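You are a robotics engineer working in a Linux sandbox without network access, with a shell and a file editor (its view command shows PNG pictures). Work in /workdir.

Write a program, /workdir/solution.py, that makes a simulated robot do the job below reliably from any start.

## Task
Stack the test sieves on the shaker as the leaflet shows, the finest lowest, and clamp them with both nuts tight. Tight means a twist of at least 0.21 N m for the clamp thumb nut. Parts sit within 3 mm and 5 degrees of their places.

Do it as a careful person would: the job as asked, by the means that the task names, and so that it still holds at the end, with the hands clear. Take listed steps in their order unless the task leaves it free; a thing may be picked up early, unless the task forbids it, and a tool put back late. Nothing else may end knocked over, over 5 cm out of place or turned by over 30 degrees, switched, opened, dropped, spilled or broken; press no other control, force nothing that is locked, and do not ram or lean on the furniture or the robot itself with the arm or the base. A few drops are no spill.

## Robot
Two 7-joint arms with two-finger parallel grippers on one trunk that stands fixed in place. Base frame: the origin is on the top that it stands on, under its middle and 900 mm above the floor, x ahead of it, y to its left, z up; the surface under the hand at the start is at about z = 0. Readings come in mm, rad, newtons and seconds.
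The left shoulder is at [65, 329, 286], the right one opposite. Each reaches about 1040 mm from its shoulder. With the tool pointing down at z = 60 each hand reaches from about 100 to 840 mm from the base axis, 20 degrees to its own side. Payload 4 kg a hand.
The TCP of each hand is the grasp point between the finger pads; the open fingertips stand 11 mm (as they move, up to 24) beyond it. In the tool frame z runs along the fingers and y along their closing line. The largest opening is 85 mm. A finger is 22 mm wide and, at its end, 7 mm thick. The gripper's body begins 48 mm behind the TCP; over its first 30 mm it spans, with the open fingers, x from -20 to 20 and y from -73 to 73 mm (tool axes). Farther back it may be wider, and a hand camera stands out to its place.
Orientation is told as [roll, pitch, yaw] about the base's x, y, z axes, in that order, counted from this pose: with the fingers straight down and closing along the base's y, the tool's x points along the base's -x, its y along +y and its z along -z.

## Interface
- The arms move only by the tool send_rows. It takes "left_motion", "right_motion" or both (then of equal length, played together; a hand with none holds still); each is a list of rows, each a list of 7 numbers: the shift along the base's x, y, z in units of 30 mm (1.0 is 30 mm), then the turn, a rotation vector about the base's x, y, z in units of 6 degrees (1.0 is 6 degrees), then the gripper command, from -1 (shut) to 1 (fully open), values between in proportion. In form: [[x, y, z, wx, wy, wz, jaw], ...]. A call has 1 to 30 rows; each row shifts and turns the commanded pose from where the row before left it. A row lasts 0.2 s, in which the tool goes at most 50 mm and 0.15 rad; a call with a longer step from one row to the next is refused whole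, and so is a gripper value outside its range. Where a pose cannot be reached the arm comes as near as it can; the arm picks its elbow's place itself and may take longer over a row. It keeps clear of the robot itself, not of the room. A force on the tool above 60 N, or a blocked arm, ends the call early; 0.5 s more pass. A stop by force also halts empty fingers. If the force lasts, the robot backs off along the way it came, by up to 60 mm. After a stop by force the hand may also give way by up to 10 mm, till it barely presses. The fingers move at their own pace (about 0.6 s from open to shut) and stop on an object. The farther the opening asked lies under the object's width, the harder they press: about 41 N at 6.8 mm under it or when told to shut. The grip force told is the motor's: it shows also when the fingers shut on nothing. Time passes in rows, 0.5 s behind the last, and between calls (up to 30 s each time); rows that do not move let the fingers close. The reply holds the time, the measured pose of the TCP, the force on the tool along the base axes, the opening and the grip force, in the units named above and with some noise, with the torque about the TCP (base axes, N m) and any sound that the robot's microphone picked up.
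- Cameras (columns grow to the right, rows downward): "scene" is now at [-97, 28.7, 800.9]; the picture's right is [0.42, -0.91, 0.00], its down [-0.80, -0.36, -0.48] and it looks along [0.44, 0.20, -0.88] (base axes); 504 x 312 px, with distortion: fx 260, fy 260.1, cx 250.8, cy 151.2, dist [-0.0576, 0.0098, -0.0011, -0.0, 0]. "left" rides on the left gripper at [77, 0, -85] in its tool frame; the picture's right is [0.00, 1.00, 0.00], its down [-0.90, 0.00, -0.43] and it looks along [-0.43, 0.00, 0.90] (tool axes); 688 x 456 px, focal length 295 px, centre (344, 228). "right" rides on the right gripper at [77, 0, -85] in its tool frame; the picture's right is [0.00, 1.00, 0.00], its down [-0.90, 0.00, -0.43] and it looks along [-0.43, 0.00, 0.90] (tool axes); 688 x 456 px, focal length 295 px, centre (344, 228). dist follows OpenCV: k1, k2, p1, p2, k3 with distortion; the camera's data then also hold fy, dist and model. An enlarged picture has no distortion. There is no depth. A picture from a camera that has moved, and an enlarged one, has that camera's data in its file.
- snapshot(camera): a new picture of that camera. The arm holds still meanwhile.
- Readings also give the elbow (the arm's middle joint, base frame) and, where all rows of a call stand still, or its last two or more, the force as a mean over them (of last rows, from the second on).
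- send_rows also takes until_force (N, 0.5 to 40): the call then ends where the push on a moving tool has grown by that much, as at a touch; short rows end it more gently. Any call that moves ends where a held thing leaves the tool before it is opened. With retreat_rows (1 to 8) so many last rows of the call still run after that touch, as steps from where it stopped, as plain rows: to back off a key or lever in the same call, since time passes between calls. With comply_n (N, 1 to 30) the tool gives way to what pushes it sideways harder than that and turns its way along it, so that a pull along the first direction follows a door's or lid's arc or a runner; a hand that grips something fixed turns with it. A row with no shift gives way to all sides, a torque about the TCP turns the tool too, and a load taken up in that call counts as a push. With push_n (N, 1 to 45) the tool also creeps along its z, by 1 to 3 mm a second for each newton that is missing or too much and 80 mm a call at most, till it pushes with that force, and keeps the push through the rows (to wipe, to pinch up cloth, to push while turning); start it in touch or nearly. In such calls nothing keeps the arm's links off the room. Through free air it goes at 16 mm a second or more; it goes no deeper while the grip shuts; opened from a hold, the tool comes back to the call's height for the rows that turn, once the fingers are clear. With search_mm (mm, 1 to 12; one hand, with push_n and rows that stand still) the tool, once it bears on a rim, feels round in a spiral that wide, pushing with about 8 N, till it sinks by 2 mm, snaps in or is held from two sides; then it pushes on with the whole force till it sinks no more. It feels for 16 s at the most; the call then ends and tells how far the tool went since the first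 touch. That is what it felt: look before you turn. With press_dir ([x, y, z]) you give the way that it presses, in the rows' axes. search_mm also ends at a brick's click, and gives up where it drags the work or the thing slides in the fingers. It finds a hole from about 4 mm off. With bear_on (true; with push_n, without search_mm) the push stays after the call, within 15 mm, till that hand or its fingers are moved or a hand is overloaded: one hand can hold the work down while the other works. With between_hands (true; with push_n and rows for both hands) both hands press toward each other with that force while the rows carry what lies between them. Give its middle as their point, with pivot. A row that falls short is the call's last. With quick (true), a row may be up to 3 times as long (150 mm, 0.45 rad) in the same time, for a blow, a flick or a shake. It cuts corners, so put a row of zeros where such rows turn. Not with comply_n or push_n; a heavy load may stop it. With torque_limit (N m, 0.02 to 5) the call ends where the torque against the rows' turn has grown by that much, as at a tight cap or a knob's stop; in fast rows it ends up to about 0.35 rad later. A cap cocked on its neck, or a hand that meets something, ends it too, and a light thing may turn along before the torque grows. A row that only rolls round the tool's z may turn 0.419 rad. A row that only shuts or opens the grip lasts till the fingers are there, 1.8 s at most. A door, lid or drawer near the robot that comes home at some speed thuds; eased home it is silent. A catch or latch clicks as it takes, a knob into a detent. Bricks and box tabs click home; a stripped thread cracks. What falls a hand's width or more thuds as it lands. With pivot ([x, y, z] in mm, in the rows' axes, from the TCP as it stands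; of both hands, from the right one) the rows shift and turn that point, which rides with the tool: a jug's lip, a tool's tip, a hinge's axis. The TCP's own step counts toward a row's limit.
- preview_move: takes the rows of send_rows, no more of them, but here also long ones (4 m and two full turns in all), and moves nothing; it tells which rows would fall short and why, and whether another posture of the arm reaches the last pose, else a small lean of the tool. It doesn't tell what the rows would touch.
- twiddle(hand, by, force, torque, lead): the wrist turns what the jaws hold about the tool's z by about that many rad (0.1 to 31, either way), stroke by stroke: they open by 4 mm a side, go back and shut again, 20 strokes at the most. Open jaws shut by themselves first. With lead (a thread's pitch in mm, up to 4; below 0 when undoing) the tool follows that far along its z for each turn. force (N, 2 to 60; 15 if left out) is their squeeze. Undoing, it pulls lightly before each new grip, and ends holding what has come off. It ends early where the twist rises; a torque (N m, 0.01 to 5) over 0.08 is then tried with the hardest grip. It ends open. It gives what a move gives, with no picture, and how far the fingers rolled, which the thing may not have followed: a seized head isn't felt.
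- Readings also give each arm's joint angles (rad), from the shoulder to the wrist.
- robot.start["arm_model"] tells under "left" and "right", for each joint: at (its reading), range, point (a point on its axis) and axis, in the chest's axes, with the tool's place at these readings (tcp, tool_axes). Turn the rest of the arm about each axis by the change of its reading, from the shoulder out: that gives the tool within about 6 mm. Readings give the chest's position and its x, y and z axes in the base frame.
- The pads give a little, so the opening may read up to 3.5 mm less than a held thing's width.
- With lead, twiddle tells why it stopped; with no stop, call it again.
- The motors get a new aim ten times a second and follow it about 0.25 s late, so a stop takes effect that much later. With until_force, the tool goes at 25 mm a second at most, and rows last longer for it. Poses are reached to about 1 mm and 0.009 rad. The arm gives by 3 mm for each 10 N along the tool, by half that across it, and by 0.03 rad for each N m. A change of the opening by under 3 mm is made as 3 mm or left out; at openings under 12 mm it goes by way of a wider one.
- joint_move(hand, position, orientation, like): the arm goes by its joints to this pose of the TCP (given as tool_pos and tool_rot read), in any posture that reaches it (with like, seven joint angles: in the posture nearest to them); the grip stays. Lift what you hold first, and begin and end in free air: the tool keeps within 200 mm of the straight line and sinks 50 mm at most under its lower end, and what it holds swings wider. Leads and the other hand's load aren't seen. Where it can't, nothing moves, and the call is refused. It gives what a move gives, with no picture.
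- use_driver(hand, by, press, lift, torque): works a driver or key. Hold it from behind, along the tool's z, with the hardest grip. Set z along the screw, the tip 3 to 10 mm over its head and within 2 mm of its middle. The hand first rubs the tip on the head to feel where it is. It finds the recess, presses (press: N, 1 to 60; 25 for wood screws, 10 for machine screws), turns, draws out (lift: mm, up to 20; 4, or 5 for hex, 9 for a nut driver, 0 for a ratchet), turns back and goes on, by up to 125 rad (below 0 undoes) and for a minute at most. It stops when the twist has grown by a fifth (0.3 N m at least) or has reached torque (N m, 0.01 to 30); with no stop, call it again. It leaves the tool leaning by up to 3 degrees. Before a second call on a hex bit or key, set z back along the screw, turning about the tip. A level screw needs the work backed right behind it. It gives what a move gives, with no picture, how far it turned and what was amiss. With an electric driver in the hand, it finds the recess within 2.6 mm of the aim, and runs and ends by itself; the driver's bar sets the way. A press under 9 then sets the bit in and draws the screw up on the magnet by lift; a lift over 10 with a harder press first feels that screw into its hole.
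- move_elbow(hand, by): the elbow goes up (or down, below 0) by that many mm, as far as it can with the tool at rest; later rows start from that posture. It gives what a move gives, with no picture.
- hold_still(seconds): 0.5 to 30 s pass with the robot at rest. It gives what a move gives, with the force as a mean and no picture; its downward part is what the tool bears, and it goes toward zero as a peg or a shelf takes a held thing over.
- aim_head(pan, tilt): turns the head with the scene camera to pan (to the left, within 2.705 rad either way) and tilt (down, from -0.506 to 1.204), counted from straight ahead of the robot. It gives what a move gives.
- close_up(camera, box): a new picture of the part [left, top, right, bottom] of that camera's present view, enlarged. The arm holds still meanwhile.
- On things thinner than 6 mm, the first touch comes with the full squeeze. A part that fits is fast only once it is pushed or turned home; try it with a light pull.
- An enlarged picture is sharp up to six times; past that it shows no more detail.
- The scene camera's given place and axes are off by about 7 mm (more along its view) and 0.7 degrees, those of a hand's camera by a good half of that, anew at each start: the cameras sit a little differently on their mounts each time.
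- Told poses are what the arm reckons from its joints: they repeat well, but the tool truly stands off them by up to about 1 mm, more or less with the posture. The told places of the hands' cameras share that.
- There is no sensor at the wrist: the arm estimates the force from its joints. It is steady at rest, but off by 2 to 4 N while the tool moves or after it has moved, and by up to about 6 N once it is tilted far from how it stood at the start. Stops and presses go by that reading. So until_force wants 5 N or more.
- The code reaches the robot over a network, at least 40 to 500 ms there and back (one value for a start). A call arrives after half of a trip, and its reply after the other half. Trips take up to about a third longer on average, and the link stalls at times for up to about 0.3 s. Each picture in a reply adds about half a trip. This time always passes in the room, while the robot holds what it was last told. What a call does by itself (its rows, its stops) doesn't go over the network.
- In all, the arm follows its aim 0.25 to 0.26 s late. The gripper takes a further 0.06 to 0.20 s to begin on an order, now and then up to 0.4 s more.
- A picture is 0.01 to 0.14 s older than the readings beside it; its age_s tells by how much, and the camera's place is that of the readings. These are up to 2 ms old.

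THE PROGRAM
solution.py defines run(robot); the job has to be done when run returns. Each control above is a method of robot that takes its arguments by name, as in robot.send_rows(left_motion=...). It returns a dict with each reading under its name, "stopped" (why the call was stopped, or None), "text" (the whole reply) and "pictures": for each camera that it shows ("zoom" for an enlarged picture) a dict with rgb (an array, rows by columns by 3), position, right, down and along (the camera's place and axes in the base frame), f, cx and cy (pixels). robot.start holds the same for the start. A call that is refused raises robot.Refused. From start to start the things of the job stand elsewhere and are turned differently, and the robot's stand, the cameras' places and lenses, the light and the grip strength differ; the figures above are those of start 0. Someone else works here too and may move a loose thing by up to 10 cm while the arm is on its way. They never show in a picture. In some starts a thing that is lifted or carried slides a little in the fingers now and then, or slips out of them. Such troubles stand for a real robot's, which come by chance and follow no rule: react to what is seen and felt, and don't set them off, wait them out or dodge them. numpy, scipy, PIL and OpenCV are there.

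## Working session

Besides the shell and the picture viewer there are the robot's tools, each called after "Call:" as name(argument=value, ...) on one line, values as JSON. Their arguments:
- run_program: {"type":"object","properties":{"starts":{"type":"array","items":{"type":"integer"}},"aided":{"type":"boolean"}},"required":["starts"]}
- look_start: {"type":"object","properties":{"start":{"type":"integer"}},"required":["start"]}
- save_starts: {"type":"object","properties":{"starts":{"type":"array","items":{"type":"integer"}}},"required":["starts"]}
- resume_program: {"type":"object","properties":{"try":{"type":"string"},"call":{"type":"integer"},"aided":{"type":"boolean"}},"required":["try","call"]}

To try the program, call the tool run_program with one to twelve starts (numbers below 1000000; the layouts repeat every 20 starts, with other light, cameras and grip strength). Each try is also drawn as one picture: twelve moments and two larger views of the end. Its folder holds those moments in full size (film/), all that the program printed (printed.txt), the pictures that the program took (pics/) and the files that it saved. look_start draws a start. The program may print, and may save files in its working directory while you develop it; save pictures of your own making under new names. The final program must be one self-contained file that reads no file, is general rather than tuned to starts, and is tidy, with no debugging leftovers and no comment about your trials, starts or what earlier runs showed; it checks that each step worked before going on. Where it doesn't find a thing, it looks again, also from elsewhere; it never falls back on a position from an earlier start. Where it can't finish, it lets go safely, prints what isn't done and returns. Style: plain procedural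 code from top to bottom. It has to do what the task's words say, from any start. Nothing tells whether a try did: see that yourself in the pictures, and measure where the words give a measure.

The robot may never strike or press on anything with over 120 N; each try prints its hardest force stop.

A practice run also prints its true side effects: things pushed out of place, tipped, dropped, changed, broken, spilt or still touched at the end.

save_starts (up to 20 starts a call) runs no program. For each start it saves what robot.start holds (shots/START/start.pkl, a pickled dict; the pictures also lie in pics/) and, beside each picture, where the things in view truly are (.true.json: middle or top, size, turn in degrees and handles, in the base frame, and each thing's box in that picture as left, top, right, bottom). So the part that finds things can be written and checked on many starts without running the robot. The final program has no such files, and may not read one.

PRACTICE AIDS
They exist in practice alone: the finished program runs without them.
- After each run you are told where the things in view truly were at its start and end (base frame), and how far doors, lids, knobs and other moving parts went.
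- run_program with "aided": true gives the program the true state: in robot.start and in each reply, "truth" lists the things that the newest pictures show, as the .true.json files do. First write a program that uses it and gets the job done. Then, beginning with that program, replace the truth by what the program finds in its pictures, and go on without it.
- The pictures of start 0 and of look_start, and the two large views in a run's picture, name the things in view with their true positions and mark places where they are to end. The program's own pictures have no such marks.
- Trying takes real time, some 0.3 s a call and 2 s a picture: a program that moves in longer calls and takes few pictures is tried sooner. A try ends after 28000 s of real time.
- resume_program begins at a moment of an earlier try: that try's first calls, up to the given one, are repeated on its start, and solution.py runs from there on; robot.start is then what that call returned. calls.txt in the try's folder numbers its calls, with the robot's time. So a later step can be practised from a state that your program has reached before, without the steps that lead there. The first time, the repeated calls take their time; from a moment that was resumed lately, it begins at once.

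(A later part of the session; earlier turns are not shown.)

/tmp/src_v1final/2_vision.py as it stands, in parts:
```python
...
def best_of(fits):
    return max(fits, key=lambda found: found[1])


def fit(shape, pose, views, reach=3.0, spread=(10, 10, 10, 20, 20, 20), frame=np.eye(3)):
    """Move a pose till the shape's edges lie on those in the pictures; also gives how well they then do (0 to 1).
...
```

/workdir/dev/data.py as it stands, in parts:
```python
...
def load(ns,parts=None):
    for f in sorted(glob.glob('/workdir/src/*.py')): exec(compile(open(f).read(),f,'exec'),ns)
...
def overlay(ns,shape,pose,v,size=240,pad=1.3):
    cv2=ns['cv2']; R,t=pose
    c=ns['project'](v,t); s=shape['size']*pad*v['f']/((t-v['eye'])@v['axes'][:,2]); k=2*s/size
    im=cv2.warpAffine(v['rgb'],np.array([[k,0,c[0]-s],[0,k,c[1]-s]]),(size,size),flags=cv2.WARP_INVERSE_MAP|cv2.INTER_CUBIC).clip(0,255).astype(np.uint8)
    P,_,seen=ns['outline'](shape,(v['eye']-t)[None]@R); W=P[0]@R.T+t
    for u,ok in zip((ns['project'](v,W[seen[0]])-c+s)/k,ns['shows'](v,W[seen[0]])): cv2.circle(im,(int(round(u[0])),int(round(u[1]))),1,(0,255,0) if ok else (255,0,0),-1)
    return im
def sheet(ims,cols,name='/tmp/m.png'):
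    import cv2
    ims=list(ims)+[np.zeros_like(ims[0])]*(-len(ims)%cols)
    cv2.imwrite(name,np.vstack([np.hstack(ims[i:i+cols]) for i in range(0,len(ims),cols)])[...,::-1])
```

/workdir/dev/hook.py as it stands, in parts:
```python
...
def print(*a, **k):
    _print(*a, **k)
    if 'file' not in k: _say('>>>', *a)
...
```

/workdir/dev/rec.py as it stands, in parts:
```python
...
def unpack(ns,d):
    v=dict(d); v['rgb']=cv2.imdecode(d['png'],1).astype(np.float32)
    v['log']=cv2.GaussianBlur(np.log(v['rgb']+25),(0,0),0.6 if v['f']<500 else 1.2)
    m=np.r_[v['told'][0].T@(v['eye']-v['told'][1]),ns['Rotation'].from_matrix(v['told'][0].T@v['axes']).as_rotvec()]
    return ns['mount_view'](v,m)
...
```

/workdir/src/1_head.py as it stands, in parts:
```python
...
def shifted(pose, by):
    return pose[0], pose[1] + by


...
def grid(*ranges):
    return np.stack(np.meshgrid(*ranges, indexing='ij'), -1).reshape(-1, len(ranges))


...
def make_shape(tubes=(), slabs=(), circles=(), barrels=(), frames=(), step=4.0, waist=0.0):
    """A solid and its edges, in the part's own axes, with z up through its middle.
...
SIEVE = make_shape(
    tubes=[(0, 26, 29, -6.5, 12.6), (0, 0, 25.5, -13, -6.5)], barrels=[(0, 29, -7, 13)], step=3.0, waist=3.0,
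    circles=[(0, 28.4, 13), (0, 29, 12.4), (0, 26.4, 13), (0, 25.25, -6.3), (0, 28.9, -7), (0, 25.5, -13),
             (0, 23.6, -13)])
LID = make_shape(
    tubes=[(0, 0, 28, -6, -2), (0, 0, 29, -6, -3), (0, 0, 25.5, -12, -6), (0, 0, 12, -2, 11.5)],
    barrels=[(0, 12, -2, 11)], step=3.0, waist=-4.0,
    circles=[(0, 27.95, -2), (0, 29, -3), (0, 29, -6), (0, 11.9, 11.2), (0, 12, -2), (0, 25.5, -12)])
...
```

Call:
resume_program(try="029_start96", call=393, aided=true)

```text
start 96: the program ran to its end; ended at 2623 s after 900 calls; force stops 0; side effects: sieve lid was dropped, not set down; picture: runs/030_start96/film.png
truly, at the start (base frame, mm): sieve shaker middle [350.0, 30.0, 123.0], turned -90.0 degrees; catch pan middle [444.0, -254.0, 25.0], turned -125.0 degrees; test sieve middle [463.0, 82.0, 25.0], turned 6.0 degrees; test sieve middle [274.0, -128.0, 25.0], turned 92.0 degrees; test sieve middle [251.0, 303.0, 25.0], turned 145.0 degrees; test sieve middle [442.0, -107.0, 25.0], turned -29.0 degrees; test sieve middle [323.0, 180.0, 25.0], turned -10.0 degrees; test sieve middle [310.0, -255.0, 25.0], turned -12.0 degrees; sieve lid middle [430.0, 209.0, 24.0], turned -155.0 degrees; clamp bar middle [250.0, 30.0, 25.0], turned -90.0 degrees; clamp thumb nut middle [170.0, 298.0, 8.0], turned 71.0 degrees; clamp thumb nut middle [227.0, -334.0, 8.0], turned 5.0 degrees; print key middle [593.0, -110.0, 79.0], slid to -0.0 (shut 0.0, open 3.0); sieve stack leaflet middle [651.0, 257.0, 133.0], turned -95.0 degrees; roasted bean jar middle [410.0, 400.0, 50.0], turned -90.0 degrees; label printer cover middle [661.0, -70.0, 91.0], turned to -0.0 degrees (shut 0.0, open 95.0)
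truly, at the end (base frame, mm): sieve shaker middle [350.0, 30.0, 123.0], turned -90.0 degrees; catch pan middle [350.0, 30.0, 59.0], turned -48.0 degrees; test sieve middle [350.0, 31.0, 79.0], turned -178.0 degrees; test sieve middle [350.0, 31.0, 99.0], turned -34.0 degrees; test sieve middle [350.0, 30.0, 119.0], turned -68.0 degrees; test sieve middle [350.0, 30.0, 139.0], turned -161.0 degrees; test sieve middle [350.0, 30.0, 159.0], turned -151.0 degrees; test sieve middle [350.0, 31.0, 179.0], turned -64.0 degrees; sieve lid middle [349.0, 31.0, 198.0], turned 50.0 degrees; clamp bar middle [250.0, 30.0, 25.0], turned -90.0 degrees; clamp thumb nut middle [170.0, 298.0, 8.0], turned 71.0 degrees; clamp thumb nut middle [227.0, -334.0, 8.0], turned 5.0 degrees; sieve board middle [335.0, 30.0, 10.0], turned -90.0 degrees; label printer middle [610.0, -70.0, 51.0], turned -90.0 degrees; label printer cover middle [661.0, -70.0, 91.0], turned to -0.0 degrees (shut 0.0, open 95.0); probe thermometer middle [249.0, 493.0, 9.0], turned -100.0 degrees
truly, parts that move: print key slides from 0 (shut) to 3 (open) mm: -0 at the start, -0 to -0 on the way, -0 at the end; label printer cover turns from 0 (shut) to 95 (open) degrees: -0 at the start, -0 to -0 on the way, -0 at the end; sealer jaw turns from -24 (shut) to 0 (open) degrees: -24 at the start, -24 to -24 on the way, -24 at the end; grinder crank turns from 0 (shut) to 360 (open) degrees: -0 at the start, -0 to -0 on the way, -0 at the end; sealer timer dial turns from 0 (shut) to 100 (open) degrees: 0 at the start, 0 to 0 on the way, 0 at the end
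Trouble: the lid is not where it was seen
Trouble: there is no room to take the lid
Trouble: the lid is not where it was seen
Trouble: the lid is not where it was seen
Trouble: there is no room to take the lid
Trouble: the lid is not where it was seen
Trouble: there is no room to take the lid
Trouble: there is no room to take the lid
```

```bash
cd /workdir; cut -c1-210 runs/030_start96/log.txt | grep -v bias
```

```text
   767 c67 survey  bar [251.  31.  23.] 0 | lid [278. 219.  22.] 137 | firs [ 227. -333.    6.] 2 | seco [172. 299.   6.] 2
   767 DEV survey lid ([278.0, 219.0, 22.0], 137) true [([276.0, 218.0, 28.0], 141)]
   767 c67 plan_grasp lid left slant 37 lean 100
   814 c76 inspect lid #0 q 0.12 at [282.8 231.   24.5] tilt 4.4 err [ 6.8 13.  -3.5] true tilt 141
   814 c76 pick lid 
   814 >>> Trouble: the lid is not where it was seen
   926 c139 survey  bar [251.  31.  23.] 0 | lid [522. -55.  15.] 147 | firs [ 227. -333.    6.] 3 | seco [172. 299.   6.] 2
   926 DEV survey lid ([522.0, -55.0, 15.0], 147) true [([276.0, 218.0, 28.0], 141)]
   926 c139 plan_grasp lid 
   926 c139 pick lid 
   926 >>> Trouble: there is no room to take the lid
  1068 c198 survey  bar [252.  31.  23.] 1 | lid [414. 394.  11.] 3 | firs [172. 300.   6.] 2 | seco [ 227. -333.    6.] 2
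  1068 DEV survey lid ([414.0, 394.0, 11.0], 3) true [([276.0, 218.0, 28.0], 141)]
  1068 c198 plan_grasp lid left slant 3 lean 0
  1120 c208 inspect lid #1 q 0.19 at [400.3 413.7  14.1] tilt 30.3 err [124.3 195.7 -13.9] true tilt 141
  1120 c208 pick lid 
  1120 >>> Trouble: the lid is not where it was seen
  1222 c268 survey  bar [250.  30.  22.] 1 | lid [278. 218.  29.] 136 | firs [ 226. -334.    4.] 4 | seco [172. 300.   6.] 1
  1222 DEV survey lid ([278.0, 218.0, 29.0], 136) true [([276.0, 218.0, 28.0], 141)]
  1222 c268 plan_grasp lid right slant 17 lean 120
  1275 c278 inspect lid #2 q 0.12 at [284.  226.2  12.6] tilt 114.3 err [  8.    8.2 -15.4] true tilt 141
  1275 c278 pick lid 
  1275 >>> Trouble: the lid is not where it was seen
  1384 c340 survey  bar [252.  31.  24.] 0 | lid [532. -88.  10.] 174 | firs [ 227. -333.    6.] 3 | seco [172. 299.   6.] 5
  1384 DEV survey lid ([532.0, -88.0, 10.0], 174) true [([276.0, 218.0, 28.0], 141)]
  1384 c340 plan_grasp lid 
  1384 c340 pick lid 
  1384 >>> Trouble: there is no room to take the lid
  1527 c401 survey  bar [251.  31.  23.] 0 | lid [411. 392.  14.] 5 | firs [ 227. -333.    6.] 4 | seco [172. 300.   6.] 1
  1527 DEV survey lid ([411.0, 392.0, 14.0], 5) true [([276.0, 218.0, 28.0], 141)]
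  1527 c401 plan_grasp lid left slant 5 lean 0
  1584 c414 inspect lid #3 q 0.20 at [410.5 414.1  11.3] tilt 26.1 err [134.5 196.1 -16.7] true tilt 141
  1584 c414 pick lid 
  1584 >>> Trouble: the lid is not where it was seen
  1702 c478 survey  bar [250.  31.  22.] 0 | lid [576. 143.  27.] 56 | firs [ 227. -334.    5.] 3 | seco [172. 300.   5.] 4
  1702 DEV survey lid ([576.0, 143.0, 27.0], 56) true [([276.0, 218.0, 28.0], 141)]
  1702 c478 plan_grasp lid 
  1702 c478 pick lid 
  1702 >>> Trouble: there is no room to take the lid
  1847 c539 survey  bar [252.  30.  23.] 1 | lid [545. -39.  14.] 3 | firs [ 227. -332.    6.] 3 | seco [173. 299.   7.] 2
  1847 DEV survey lid ([545.0, -39.0, 14.0], 3) true [([276.0, 218.0, 28.0], 141)]
  1847 c539 plan_grasp lid 
  1847 c539 pick lid 
  1847 >>> Trouble: there is no room to take the lid
  1990 c601 survey  bar [251.  31.  23.] 0 | lid [278. 218.  29.] 136 | firs [ 226. -333.    4.] 4 | seco [172. 299.   6.] 0
  1990 DEV survey lid ([278.0, 218.0, 29.0], 136) true [([276.0, 218.0, 28.0], 141)]
  1990 c601 plan_grasp lid right slant 17 lean 120
  2034 c609 inspect lid #4 q 0.25 at [276.  218.2  28.8] tilt 139.0 err [0.  0.2 0.8] true tilt 141
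  2034 c609 plan_grasp lid right slant 21 lean 120
  2047 c617 pick lid #5 q 0.38 at [276.1 218.1  26.6] tilt 142.0 err [  37.1   17.1 -282.4] true tilt 141 held [-4.2 -0.  19.7] lean 123.0 open 58.0
  2047 c618 measure_held lid #6 q 0.48 at [239.3 200.9 305.7] tilt 145.5 err [ 0.3 -0.1 -3.3] true tilt 141 held [-5.3 -0.5 22.2] lean 126.7 open 58.0
  2047 c618 plan_placing lid none
  2068 c630 set_down lid 
  2068 DEV let go at tilt 72
  2181 c692 survey  bar [251.  31.  24.] 0 | lid [ 374. -179.   25.] 3 | firs [ 227. -333.    6.] 4 | seco [172. 299.   7.] 4
  2181 DEV survey lid ([374.0, -179.0, 25.0], 3) true [([374.0, -180.0, 24.0], 0)]
  2181 c692 plan_grasp lid right slant 42 lean 140
  2239 c707 inspect lid #7 q 0.51 at [ 372.7 -177.6   24. ] tilt 0.0 err [-1.3  2.4  0. ] true tilt 0
  2239 c707 plan_grasp lid right slant 50 lean 130
  2251 c715 pick lid #8 q 0.40 at [ 373.7 -179.1   23.1] tilt 1.0 err [  56.7  -60.1 -295.9] true tilt 1 held [ 2.4 -0.  16.6] lean 48.9 open 57.2
  2269 DEV dropped lid from [381.9 174.6 301.4] tilt 120
  2369 c782 survey  bar [252.  31.  23.] 1 | lid [399. 141.  23.] 3 | firs [172. 299.   6.] 1 | seco [ 226. -333.    5.] 3
  2369 DEV survey lid ([399.0, 141.0, 23.0], 3) true [([397.0, 141.0, 24.0], 0)]
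  2369 c782 plan_grasp lid left slant 38 lean 140
  2409 c789 inspect lid #9 q 0.52 at [399.2 143.8  24. ] tilt 0.0 err [2.2 2.8 0. ] true tilt 0
  2409 c789 plan_grasp lid left slant 40 lean 140
  2423 c797 pick lid #10 q 0.47 at [397.7 140.4  22.4] tilt 0.2 err [ -17.3  -67.6 -293.6] true tilt 0 held [ 2.  -0.  16.4] lean 40.0 open 57.5
  2445 DEV dropped lid from [ 342.9 -175.   274.3] tilt 124
  2549 c867 survey  bar [251.  30.  22.] 1 | lid [389. -82.  24.] 4 | firs [ 227. -333.    6.] 3 | seco [172. 300.   5.] 1
  2549 DEV survey lid ([389.0, -82.0, 24.0], 4) true [([389.0, -82.0, 24.0], 0)]
  2549 c867 plan_grasp lid right slant 4 lean 0
  2588 c874 inspect lid #11 q 0.52 at [388.4 -82.2  24. ] tilt 0.0 err [-0.6 -0.2  0. ] true tilt 0
  2588 c874 plan_grasp lid right slant 0 lean 0
  2600 c882 pick lid #12 q 0.47 at [388.6 -81.8  22.5] tilt 0.6 err [   0.6    0.2 -283.5] true tilt 0 held [-0.6 -0.  25.6] lean 0.6 open 24.0
  2600 c883 measure_held lid #13 q 0.46 at [388.3 -81.6 304.4] tilt 0.6 err [ 0.3  0.4 -1.6] true tilt 0 held [-0.7  0.  26.3] lean 0.7 open 24.0
  2600 c883 plan_placing lid ok
  2611 c889 measure_seat lid #14 q 0.44 at [349.7  30.8 234.9] tilt 0.0 err [-0.3  0.8]
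  2611 c890 measure_stack stack #15 q 0.62 at [350.   29.5 178.9] tilt 0.0 err [-0.   0.5 -0.1] true tilt 0
  2611 c891 measure_held lid #16 q 0.61 at [298.7 -27.1 268.4] tilt 0.7 err [-0.3 -0.1 -1.6] true tilt 1 held [ 0.1 -0.3 25.7] lean 0.4 open 24.0
  2615 c894 measure_held lid #17 q 0.53 at [350.3  29.3 222.7] tilt 0.2 err [-0.7  0.3 -1.3] true tilt 0 held [-0.1 -0.2 26. ] lean 0.5 open 24.0
  2620 c896 lower_into lid True above [ 0.6  0.2 -2.3] F [-0.2  0.6  3.9]
  2622 c899 straighten lid left [-0.4  0.2 -2.4]
  2623 c900 check_seated lid 
```

View /workdir/runs/030_start96/sheet0.jpg

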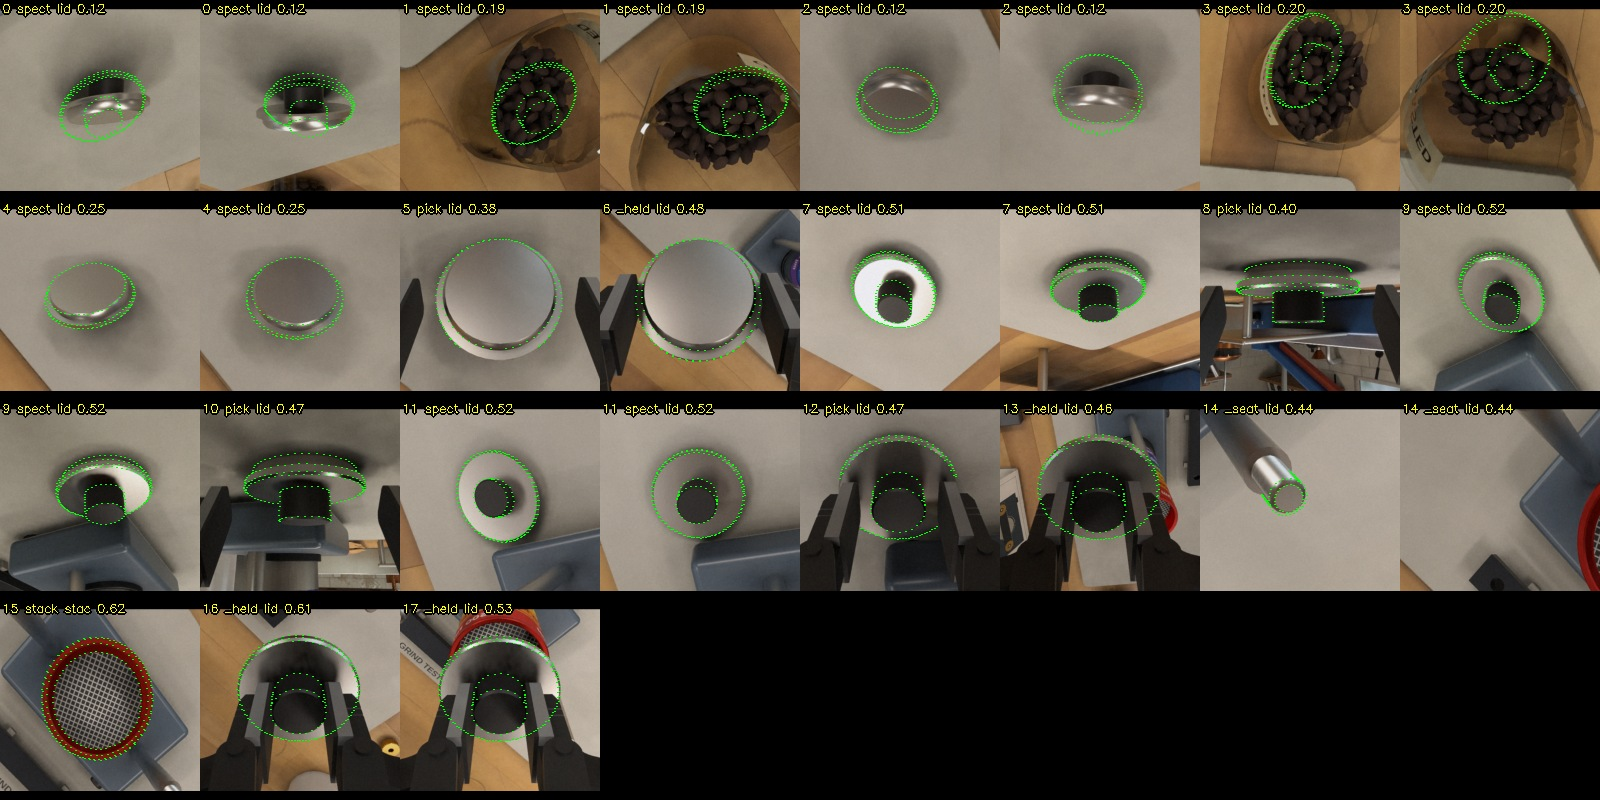

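```bash
cd /workdir; cat > /tmp/b.py <<'P'
import sys; sys.path.insert(0,'/workdir/dev')
from rec import *
ns={}; load(ns); globals().update(ns)
ims=[]
D=pickle.load(open('runs/030_start96/rec.pkl','rb')); R=D['rec']
pose=R[4]['pose']
for i,k in ((0,0),(0,1),(2,0),(2,1),(5,-1),(10,-1)):
    r=R[i]; v=unpack(ns,r['views'][k]); p=pose if i<6 else r['pose']
    f,q=fit(LID,p,[v],1.5,(1.5,1.5,1.5,2,2,2)); print(i,k,f[1]-p[1],q)
    sh=dict(LID); sh['points']=LID['points'][:1]; sh['tangents']=LID['tangents'][:1]; sh['sides']=LID['sides'][:1]
    v={**v,'rgb':(v['rgb']-np.median(v['rgb'],(0,1)))*1.6+140}
    ims+=[overlay(ns,LID,f,v,390,1.2),overlay(ns,sh,f,v,390,1.2)]
sheet(ims,4)
P
python3 /tmp/b.py
```

```text
0 0 [ 1.82 -0.64 -0.68] 0.34986779683575053
0 1 [ 0.4  -1.02  0.49] 0.16540004005295508
2 0 [-0.62  0.15 -0.79] 0.3013349236874328Traceback (most recent call last):
  File "/tmp/b.py", line 12, in <module>
    ims+=[overlay(ns,LID,f,v,390,1.2),overlay(ns,sh,f,v,390,1.2)]
                                      ~~~~~~~^^^^^^^^^^^^^^^^^^^
  File "/workdir/dev/data.py", line 22, in overlay
    for u,ok in zip((ns['project'](v,W[seen[0]])-c+s)/k,ns['shows'](v,W[seen[0]])): cv2.circle(im,(int(round(u[0])),int(round(u[1]))),1,(0,255,0) if ok else (255,0,0),-1)
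                                                        ~~~~~~~~~~~^^^^^^^^^^^^^^
  File "/workdir/src/2_vision.py", line 34, in shows
    return sample(view['free'], project(view, np.reshape(points, (1, -1, 3))))[0] > 0
           ~~~~~~^^^^^^^^^^^^^^^^^^^^^^^^^^^^^^^^^^^^^^^^^^^^^^^^^^^^^^^^^^^^^
  File "/workdir/src/2_vision.py", line 30, in sample
    return cv2.remap(image, np.atleast_3d(pixels.T).T.astype(np.float32), None, cv2.INTER_LINEAR)
           ~~~~~~~~~^^^^^^^^^^^^^^^^^^^^^^^^^^^^^^^^^^^^^^^^^^^^^^^^^^^^^^^^^^^^^^^^^^^^^^^^^^^^^
cv2.error: OpenCV(4.12.0) /io/opencv/modules/imgproc/src/imgwarp.cpp:1703: error: (-215:Assertion failed) !_map1.empty() in function 'remap'
```

View /tmp/m.png

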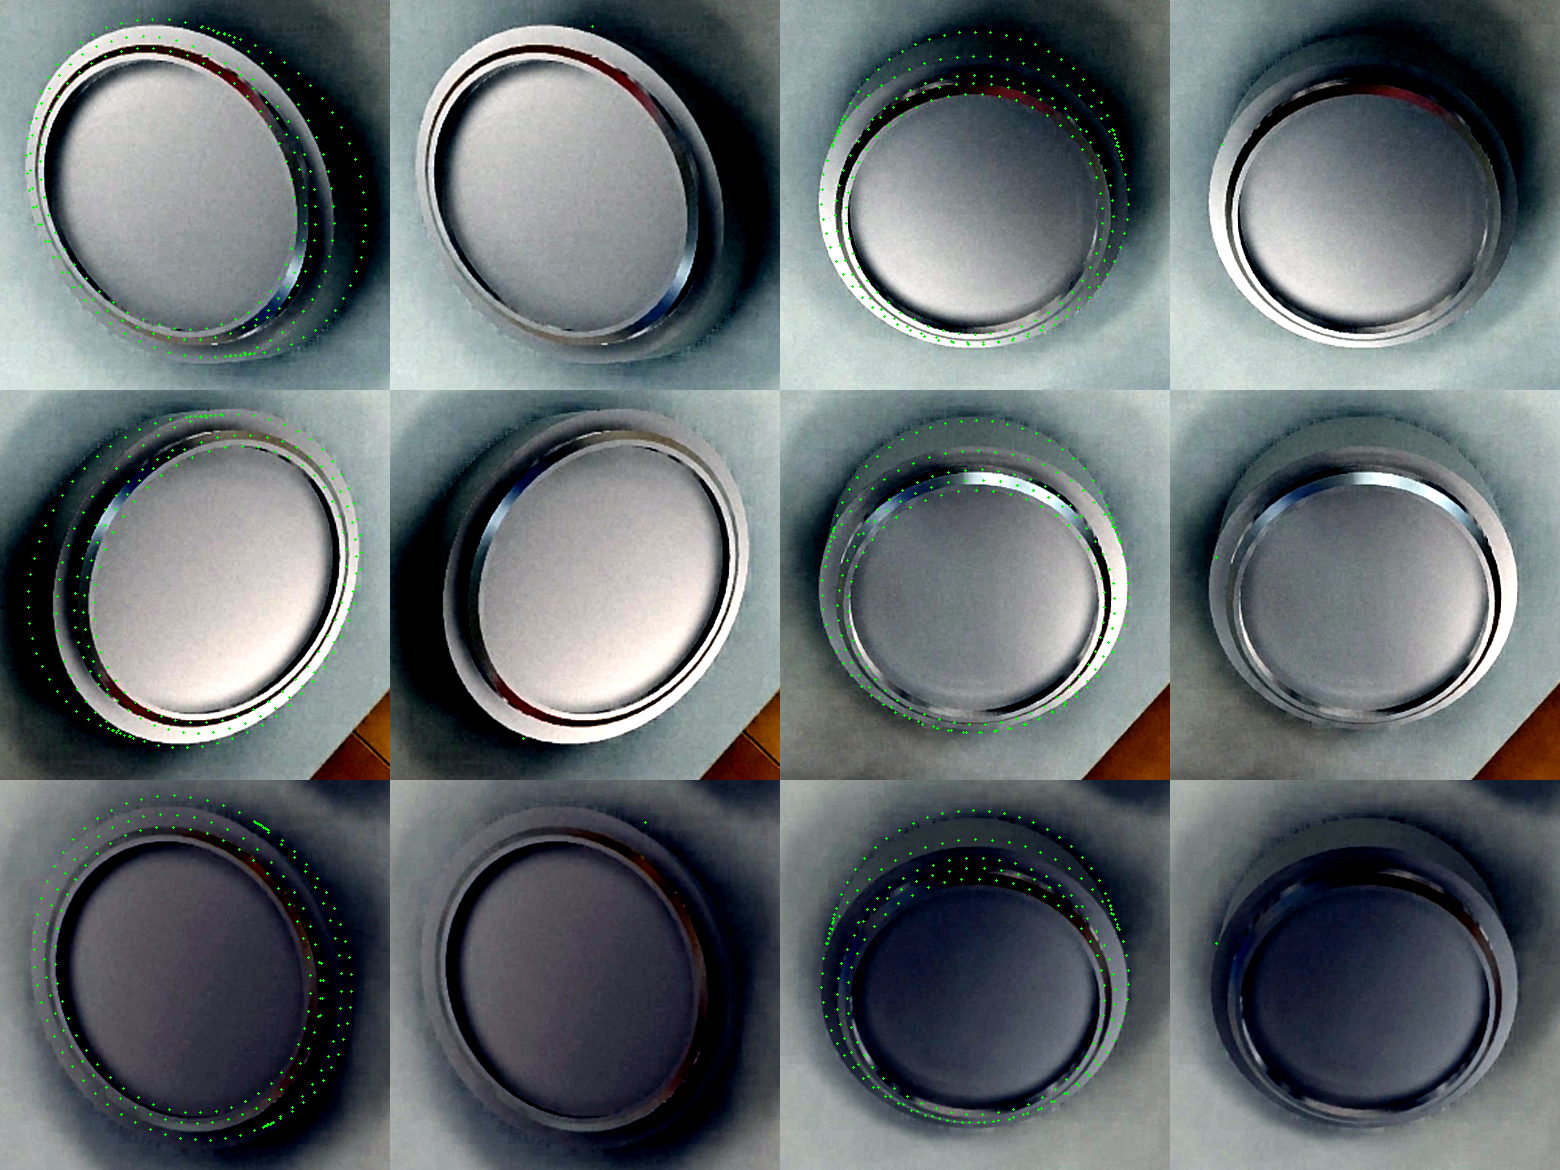

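```bash
cd /workdir; sed -i "s/^    for u,ok in zip((ns\['project'\](v,W\[seen\[0\]\])-c+s)\/k/    if shape.get('bare'): return im\n&/" dev/data.py; sed -i "s/^    sh=dict(LID).*/    sh={**LID,'bare':1}/" /tmp/b.py; python3 /tmp/b.py
```

```text
0 0 [ 1.82 -0.64 -0.68] 0.34986779683575053
0 1 [ 0.4  -1.02  0.49] 0.16540004005295508
2 0 [-0.62  0.15 -0.79] 0.3013349236874328
2 1 [-0.24 -0.43 -1.08] 0.2640804515322693
5 -1 [ 0.23  0.12 -1.62] 0.3739751482654613
10 -1 [-0.08 -0.21 -0.08] 0.46855999883425303
```

View /tmp/m.png

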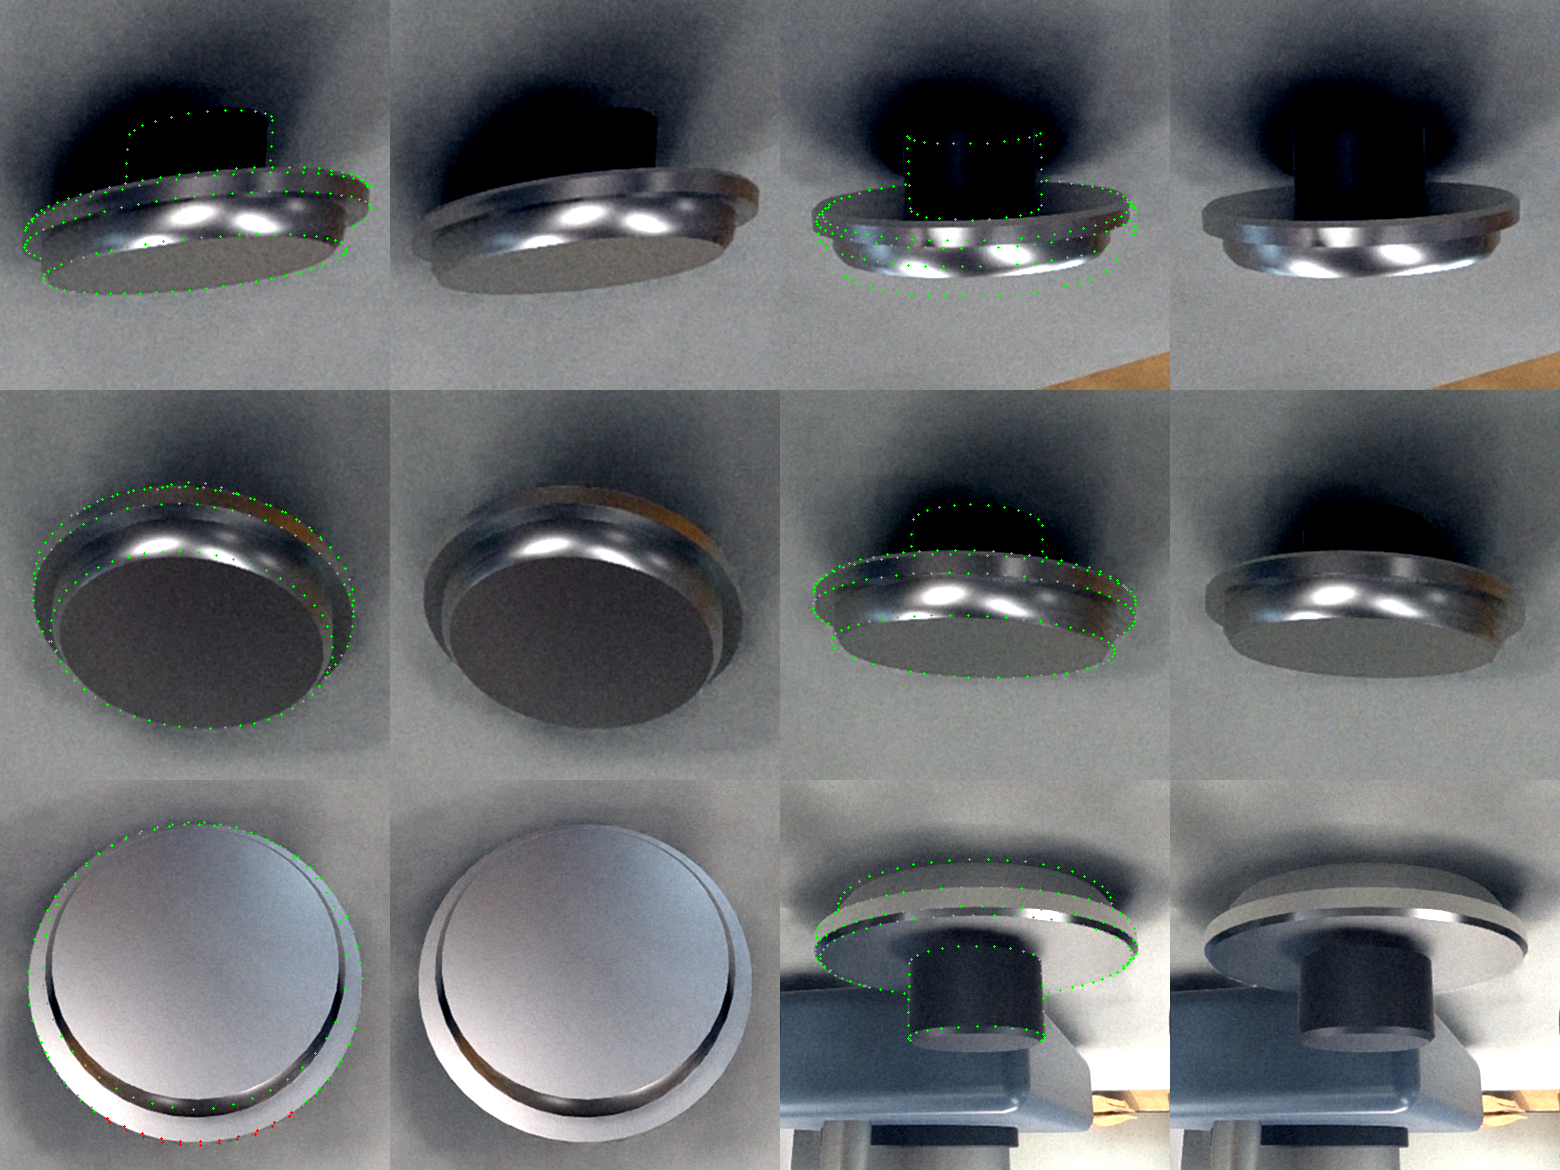

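```bash
cd /workdir; cat > /tmp/b.py <<'P'
import sys; sys.path.insert(0,'/workdir/dev')
from rec import *
ns={}; load(ns); globals().update(ns)
D=pickle.load(open('runs/030_start96/rec.pkl','rb')); R=D['rec']
def lid(rb=25.5,zb=-12,rr=25.5,rk=None,zk=12):
    return make_shape(tubes=[(0,0,28,-6,-2),(0,0,29,-6,-3),(0,0,25.4,-10.5,-6),(0,0,rb,zb,-6),(0,0,12,-2,11.2)]+([(0,0,rk,-2,zk)] if rk else []),barrels=[(0,12,-2,11)],step=3.0,waist=-4.0,
     circles=[(0,27.95,-2),(0,29,-3),(0,29,-6),(0,11.9,11.2),(0,12,-2),(0,rb,zb)]+([(0,rr,-6)] if rr else [])+([(0,rk,zk)] if rk else []))
under=[(R[4]['pose'],unpack(ns,R[i]['views'][k])) for i,k in ((0,0),(2,0),(2,1),(4,0),(4,1),(5,-1))]+[(R[6]['pose'],unpack(ns,R[6]['views'][-1]))]
over=[(R[i]['pose'],unpack(ns,R[i]['views'][k])) for i,k in ((7,0),(7,1),(8,-1),(9,1),(10,-1),(11,1),(12,-1),(13,-1),(16,-1))]
def score(sh,S): 
    q=np.array([best_of(fit(sh,shifted(p,b),[v],2,(3,3,3,3,3,3)) for b in ([0,0,0],[1,1,0],[-1,-1,0],[0,0,1.5]))[1] for p,v in S]); return '%.3f'%q.mean(),q
print('now',score(LID,under),score(LID,over))
for rb in (23.5,24,24.5,25): print('rb',rb,score(lid(rb,rr=None),under))
for rr in (25,25.5,26): print('rr',rr,score(lid(24.4,rr=rr),under))
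for rk in (None,10.5,11,11.3): print('rk',rk,score(lid(24.4,rk=rk),over))
P
python3 /tmp/b.py
```

```text
now ('0.315', array([0.37, 0.31, 0.29, 0.3 , 0.2 , 0.38, 0.37])) ('0.546', array([0.72, 0.66, 0.47, 0.6 , 0.47, 0.5 , 0.47, 0.45, 0.59]))
rb 23.5 ('0.334', array([0.4 , 0.42, 0.31, 0.3 , 0.23, 0.37, 0.31]))
rb 24 ('0.386', array([0.4 , 0.46, 0.32, 0.34, 0.27, 0.5 , 0.42]))
rb 24.5 ('0.342', array([0.4 , 0.37, 0.3 , 0.31, 0.22, 0.44, 0.36]))
rb 25 ('0.320', array([0.38, 0.33, 0.28, 0.29, 0.2 , 0.4 , 0.35]))
rr 25 ('0.330', array([0.38, 0.36, 0.28, 0.29, 0.23, 0.41, 0.35]))
rr 25.5 ('0.353', array([0.37, 0.38, 0.28, 0.32, 0.25, 0.46, 0.41]))
rr 26 ('0.329', array([0.36, 0.35, 0.27, 0.29, 0.23, 0.42, 0.39]))
rk None ('0.516', array([0.67, 0.65, 0.42, 0.58, 0.48, 0.46, 0.43, 0.42, 0.54]))
rk 10.5 ('0.506', array([0.66, 0.63, 0.45, 0.55, 0.51, 0.44, 0.41, 0.4 , 0.51]))
rk 11 ('0.528', array([0.69, 0.64, 0.46, 0.58, 0.51, 0.47, 0.45, 0.43, 0.54]))
rk 11.3 ('0.523', array([0.67, 0.62, 0.46, 0.57, 0.51, 0.48, 0.45, 0.42, 0.54]))
```

```bash
cd /workdir; cat > /tmp/b.py <<'P'
import sys; sys.path.insert(0,'/workdir/dev')
from rec import *
ns={}; load(ns); globals().update(ns)
S=[s for s in pickle.load(open('/tmp/set.pkl','rb')) if s['name']=='pan' and s['T'] and s['T'].get('tilt',0)>170]
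D=[]
for s in S:
    V=[unpack(ns,v) for v in s['views']]; D.append((best_of(fit(SIEVE,(np.diag([1.,-1,-1]),np.array(s['T']['centre'])+b),V,1.5) for b in grid([-1,1],[-1,1],[0]))[0],V))
def sv(ro=25.5,ri=23.6,ex=()):
    return make_shape(tubes=[(0,26,29,-6.5,12.6),(0,0,ro,-13,-6.5)],barrels=[(0,29,-7,13)],step=3.0,waist=3.0,
      circles=[(0,28.4,13),(0,29,12.4),(0,26.4,13),(0,25.25,-6.3),(0,28.9,-7),(0,ro,-13),(0,ri,-13),*ex])
def score(sh):
    q=np.array([best_of(fit(sh,shifted(p,b),V,1.5,(3,3,3,3,3,3)) for b in ([0,0,0],[0,0,1.5]))[1] for p,V in D]); return '%.3f'%q.mean(),q
for ro in (24.3,24.7,25,25.5): print('ro',ro,score(sv(ro)))
for ri in (22.8,23.2,23.6,24): print('ri',ri,score(sv(24.7,ri)))
for e in ((0,25.5,-7.05),(0,25.5,-11.5),(0,25.5,-10.5)): print(e,score(sv(24.7,23.5,[e])))
P
python3 /tmp/b.py
```

```text
ro 24.3 ('0.353', array([0.34, 0.41, 0.36, 0.41, 0.36, 0.35, 0.27, 0.33]))
ro 24.7 ('0.344', array([0.33, 0.39, 0.36, 0.4 , 0.36, 0.33, 0.27, 0.31]))
ro 25 ('0.335', array([0.32, 0.37, 0.36, 0.38, 0.33, 0.31, 0.28, 0.32]))
ro 25.5 ('0.354', array([0.34, 0.38, 0.37, 0.4 , 0.37, 0.33, 0.28, 0.36]))
ri 22.8 ('0.329', array([0.35, 0.36, 0.33, 0.38, 0.33, 0.34, 0.25, 0.29]))
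ri 23.2 ('0.334', array([0.34, 0.38, 0.35, 0.38, 0.33, 0.32, 0.26, 0.31]))
ri 23.6 ('0.344', array([0.33, 0.39, 0.36, 0.4 , 0.36, 0.33, 0.27, 0.31]))
ri 24 ('0.350', array([0.37, 0.4 , 0.34, 0.43, 0.34, 0.37, 0.25, 0.3 ]))
(0, 25.5, -7.05) ('0.342', array([0.33, 0.38, 0.36, 0.39, 0.36, 0.33, 0.27, 0.31]))
(0, 25.5, -11.5) ('0.369', array([0.37, 0.42, 0.37, 0.42, 0.39, 0.34, 0.29, 0.34]))
(0, 25.5, -10.5) ('0.366', array([0.35, 0.43, 0.37, 0.43, 0.38, 0.35, 0.28, 0.33]))
```

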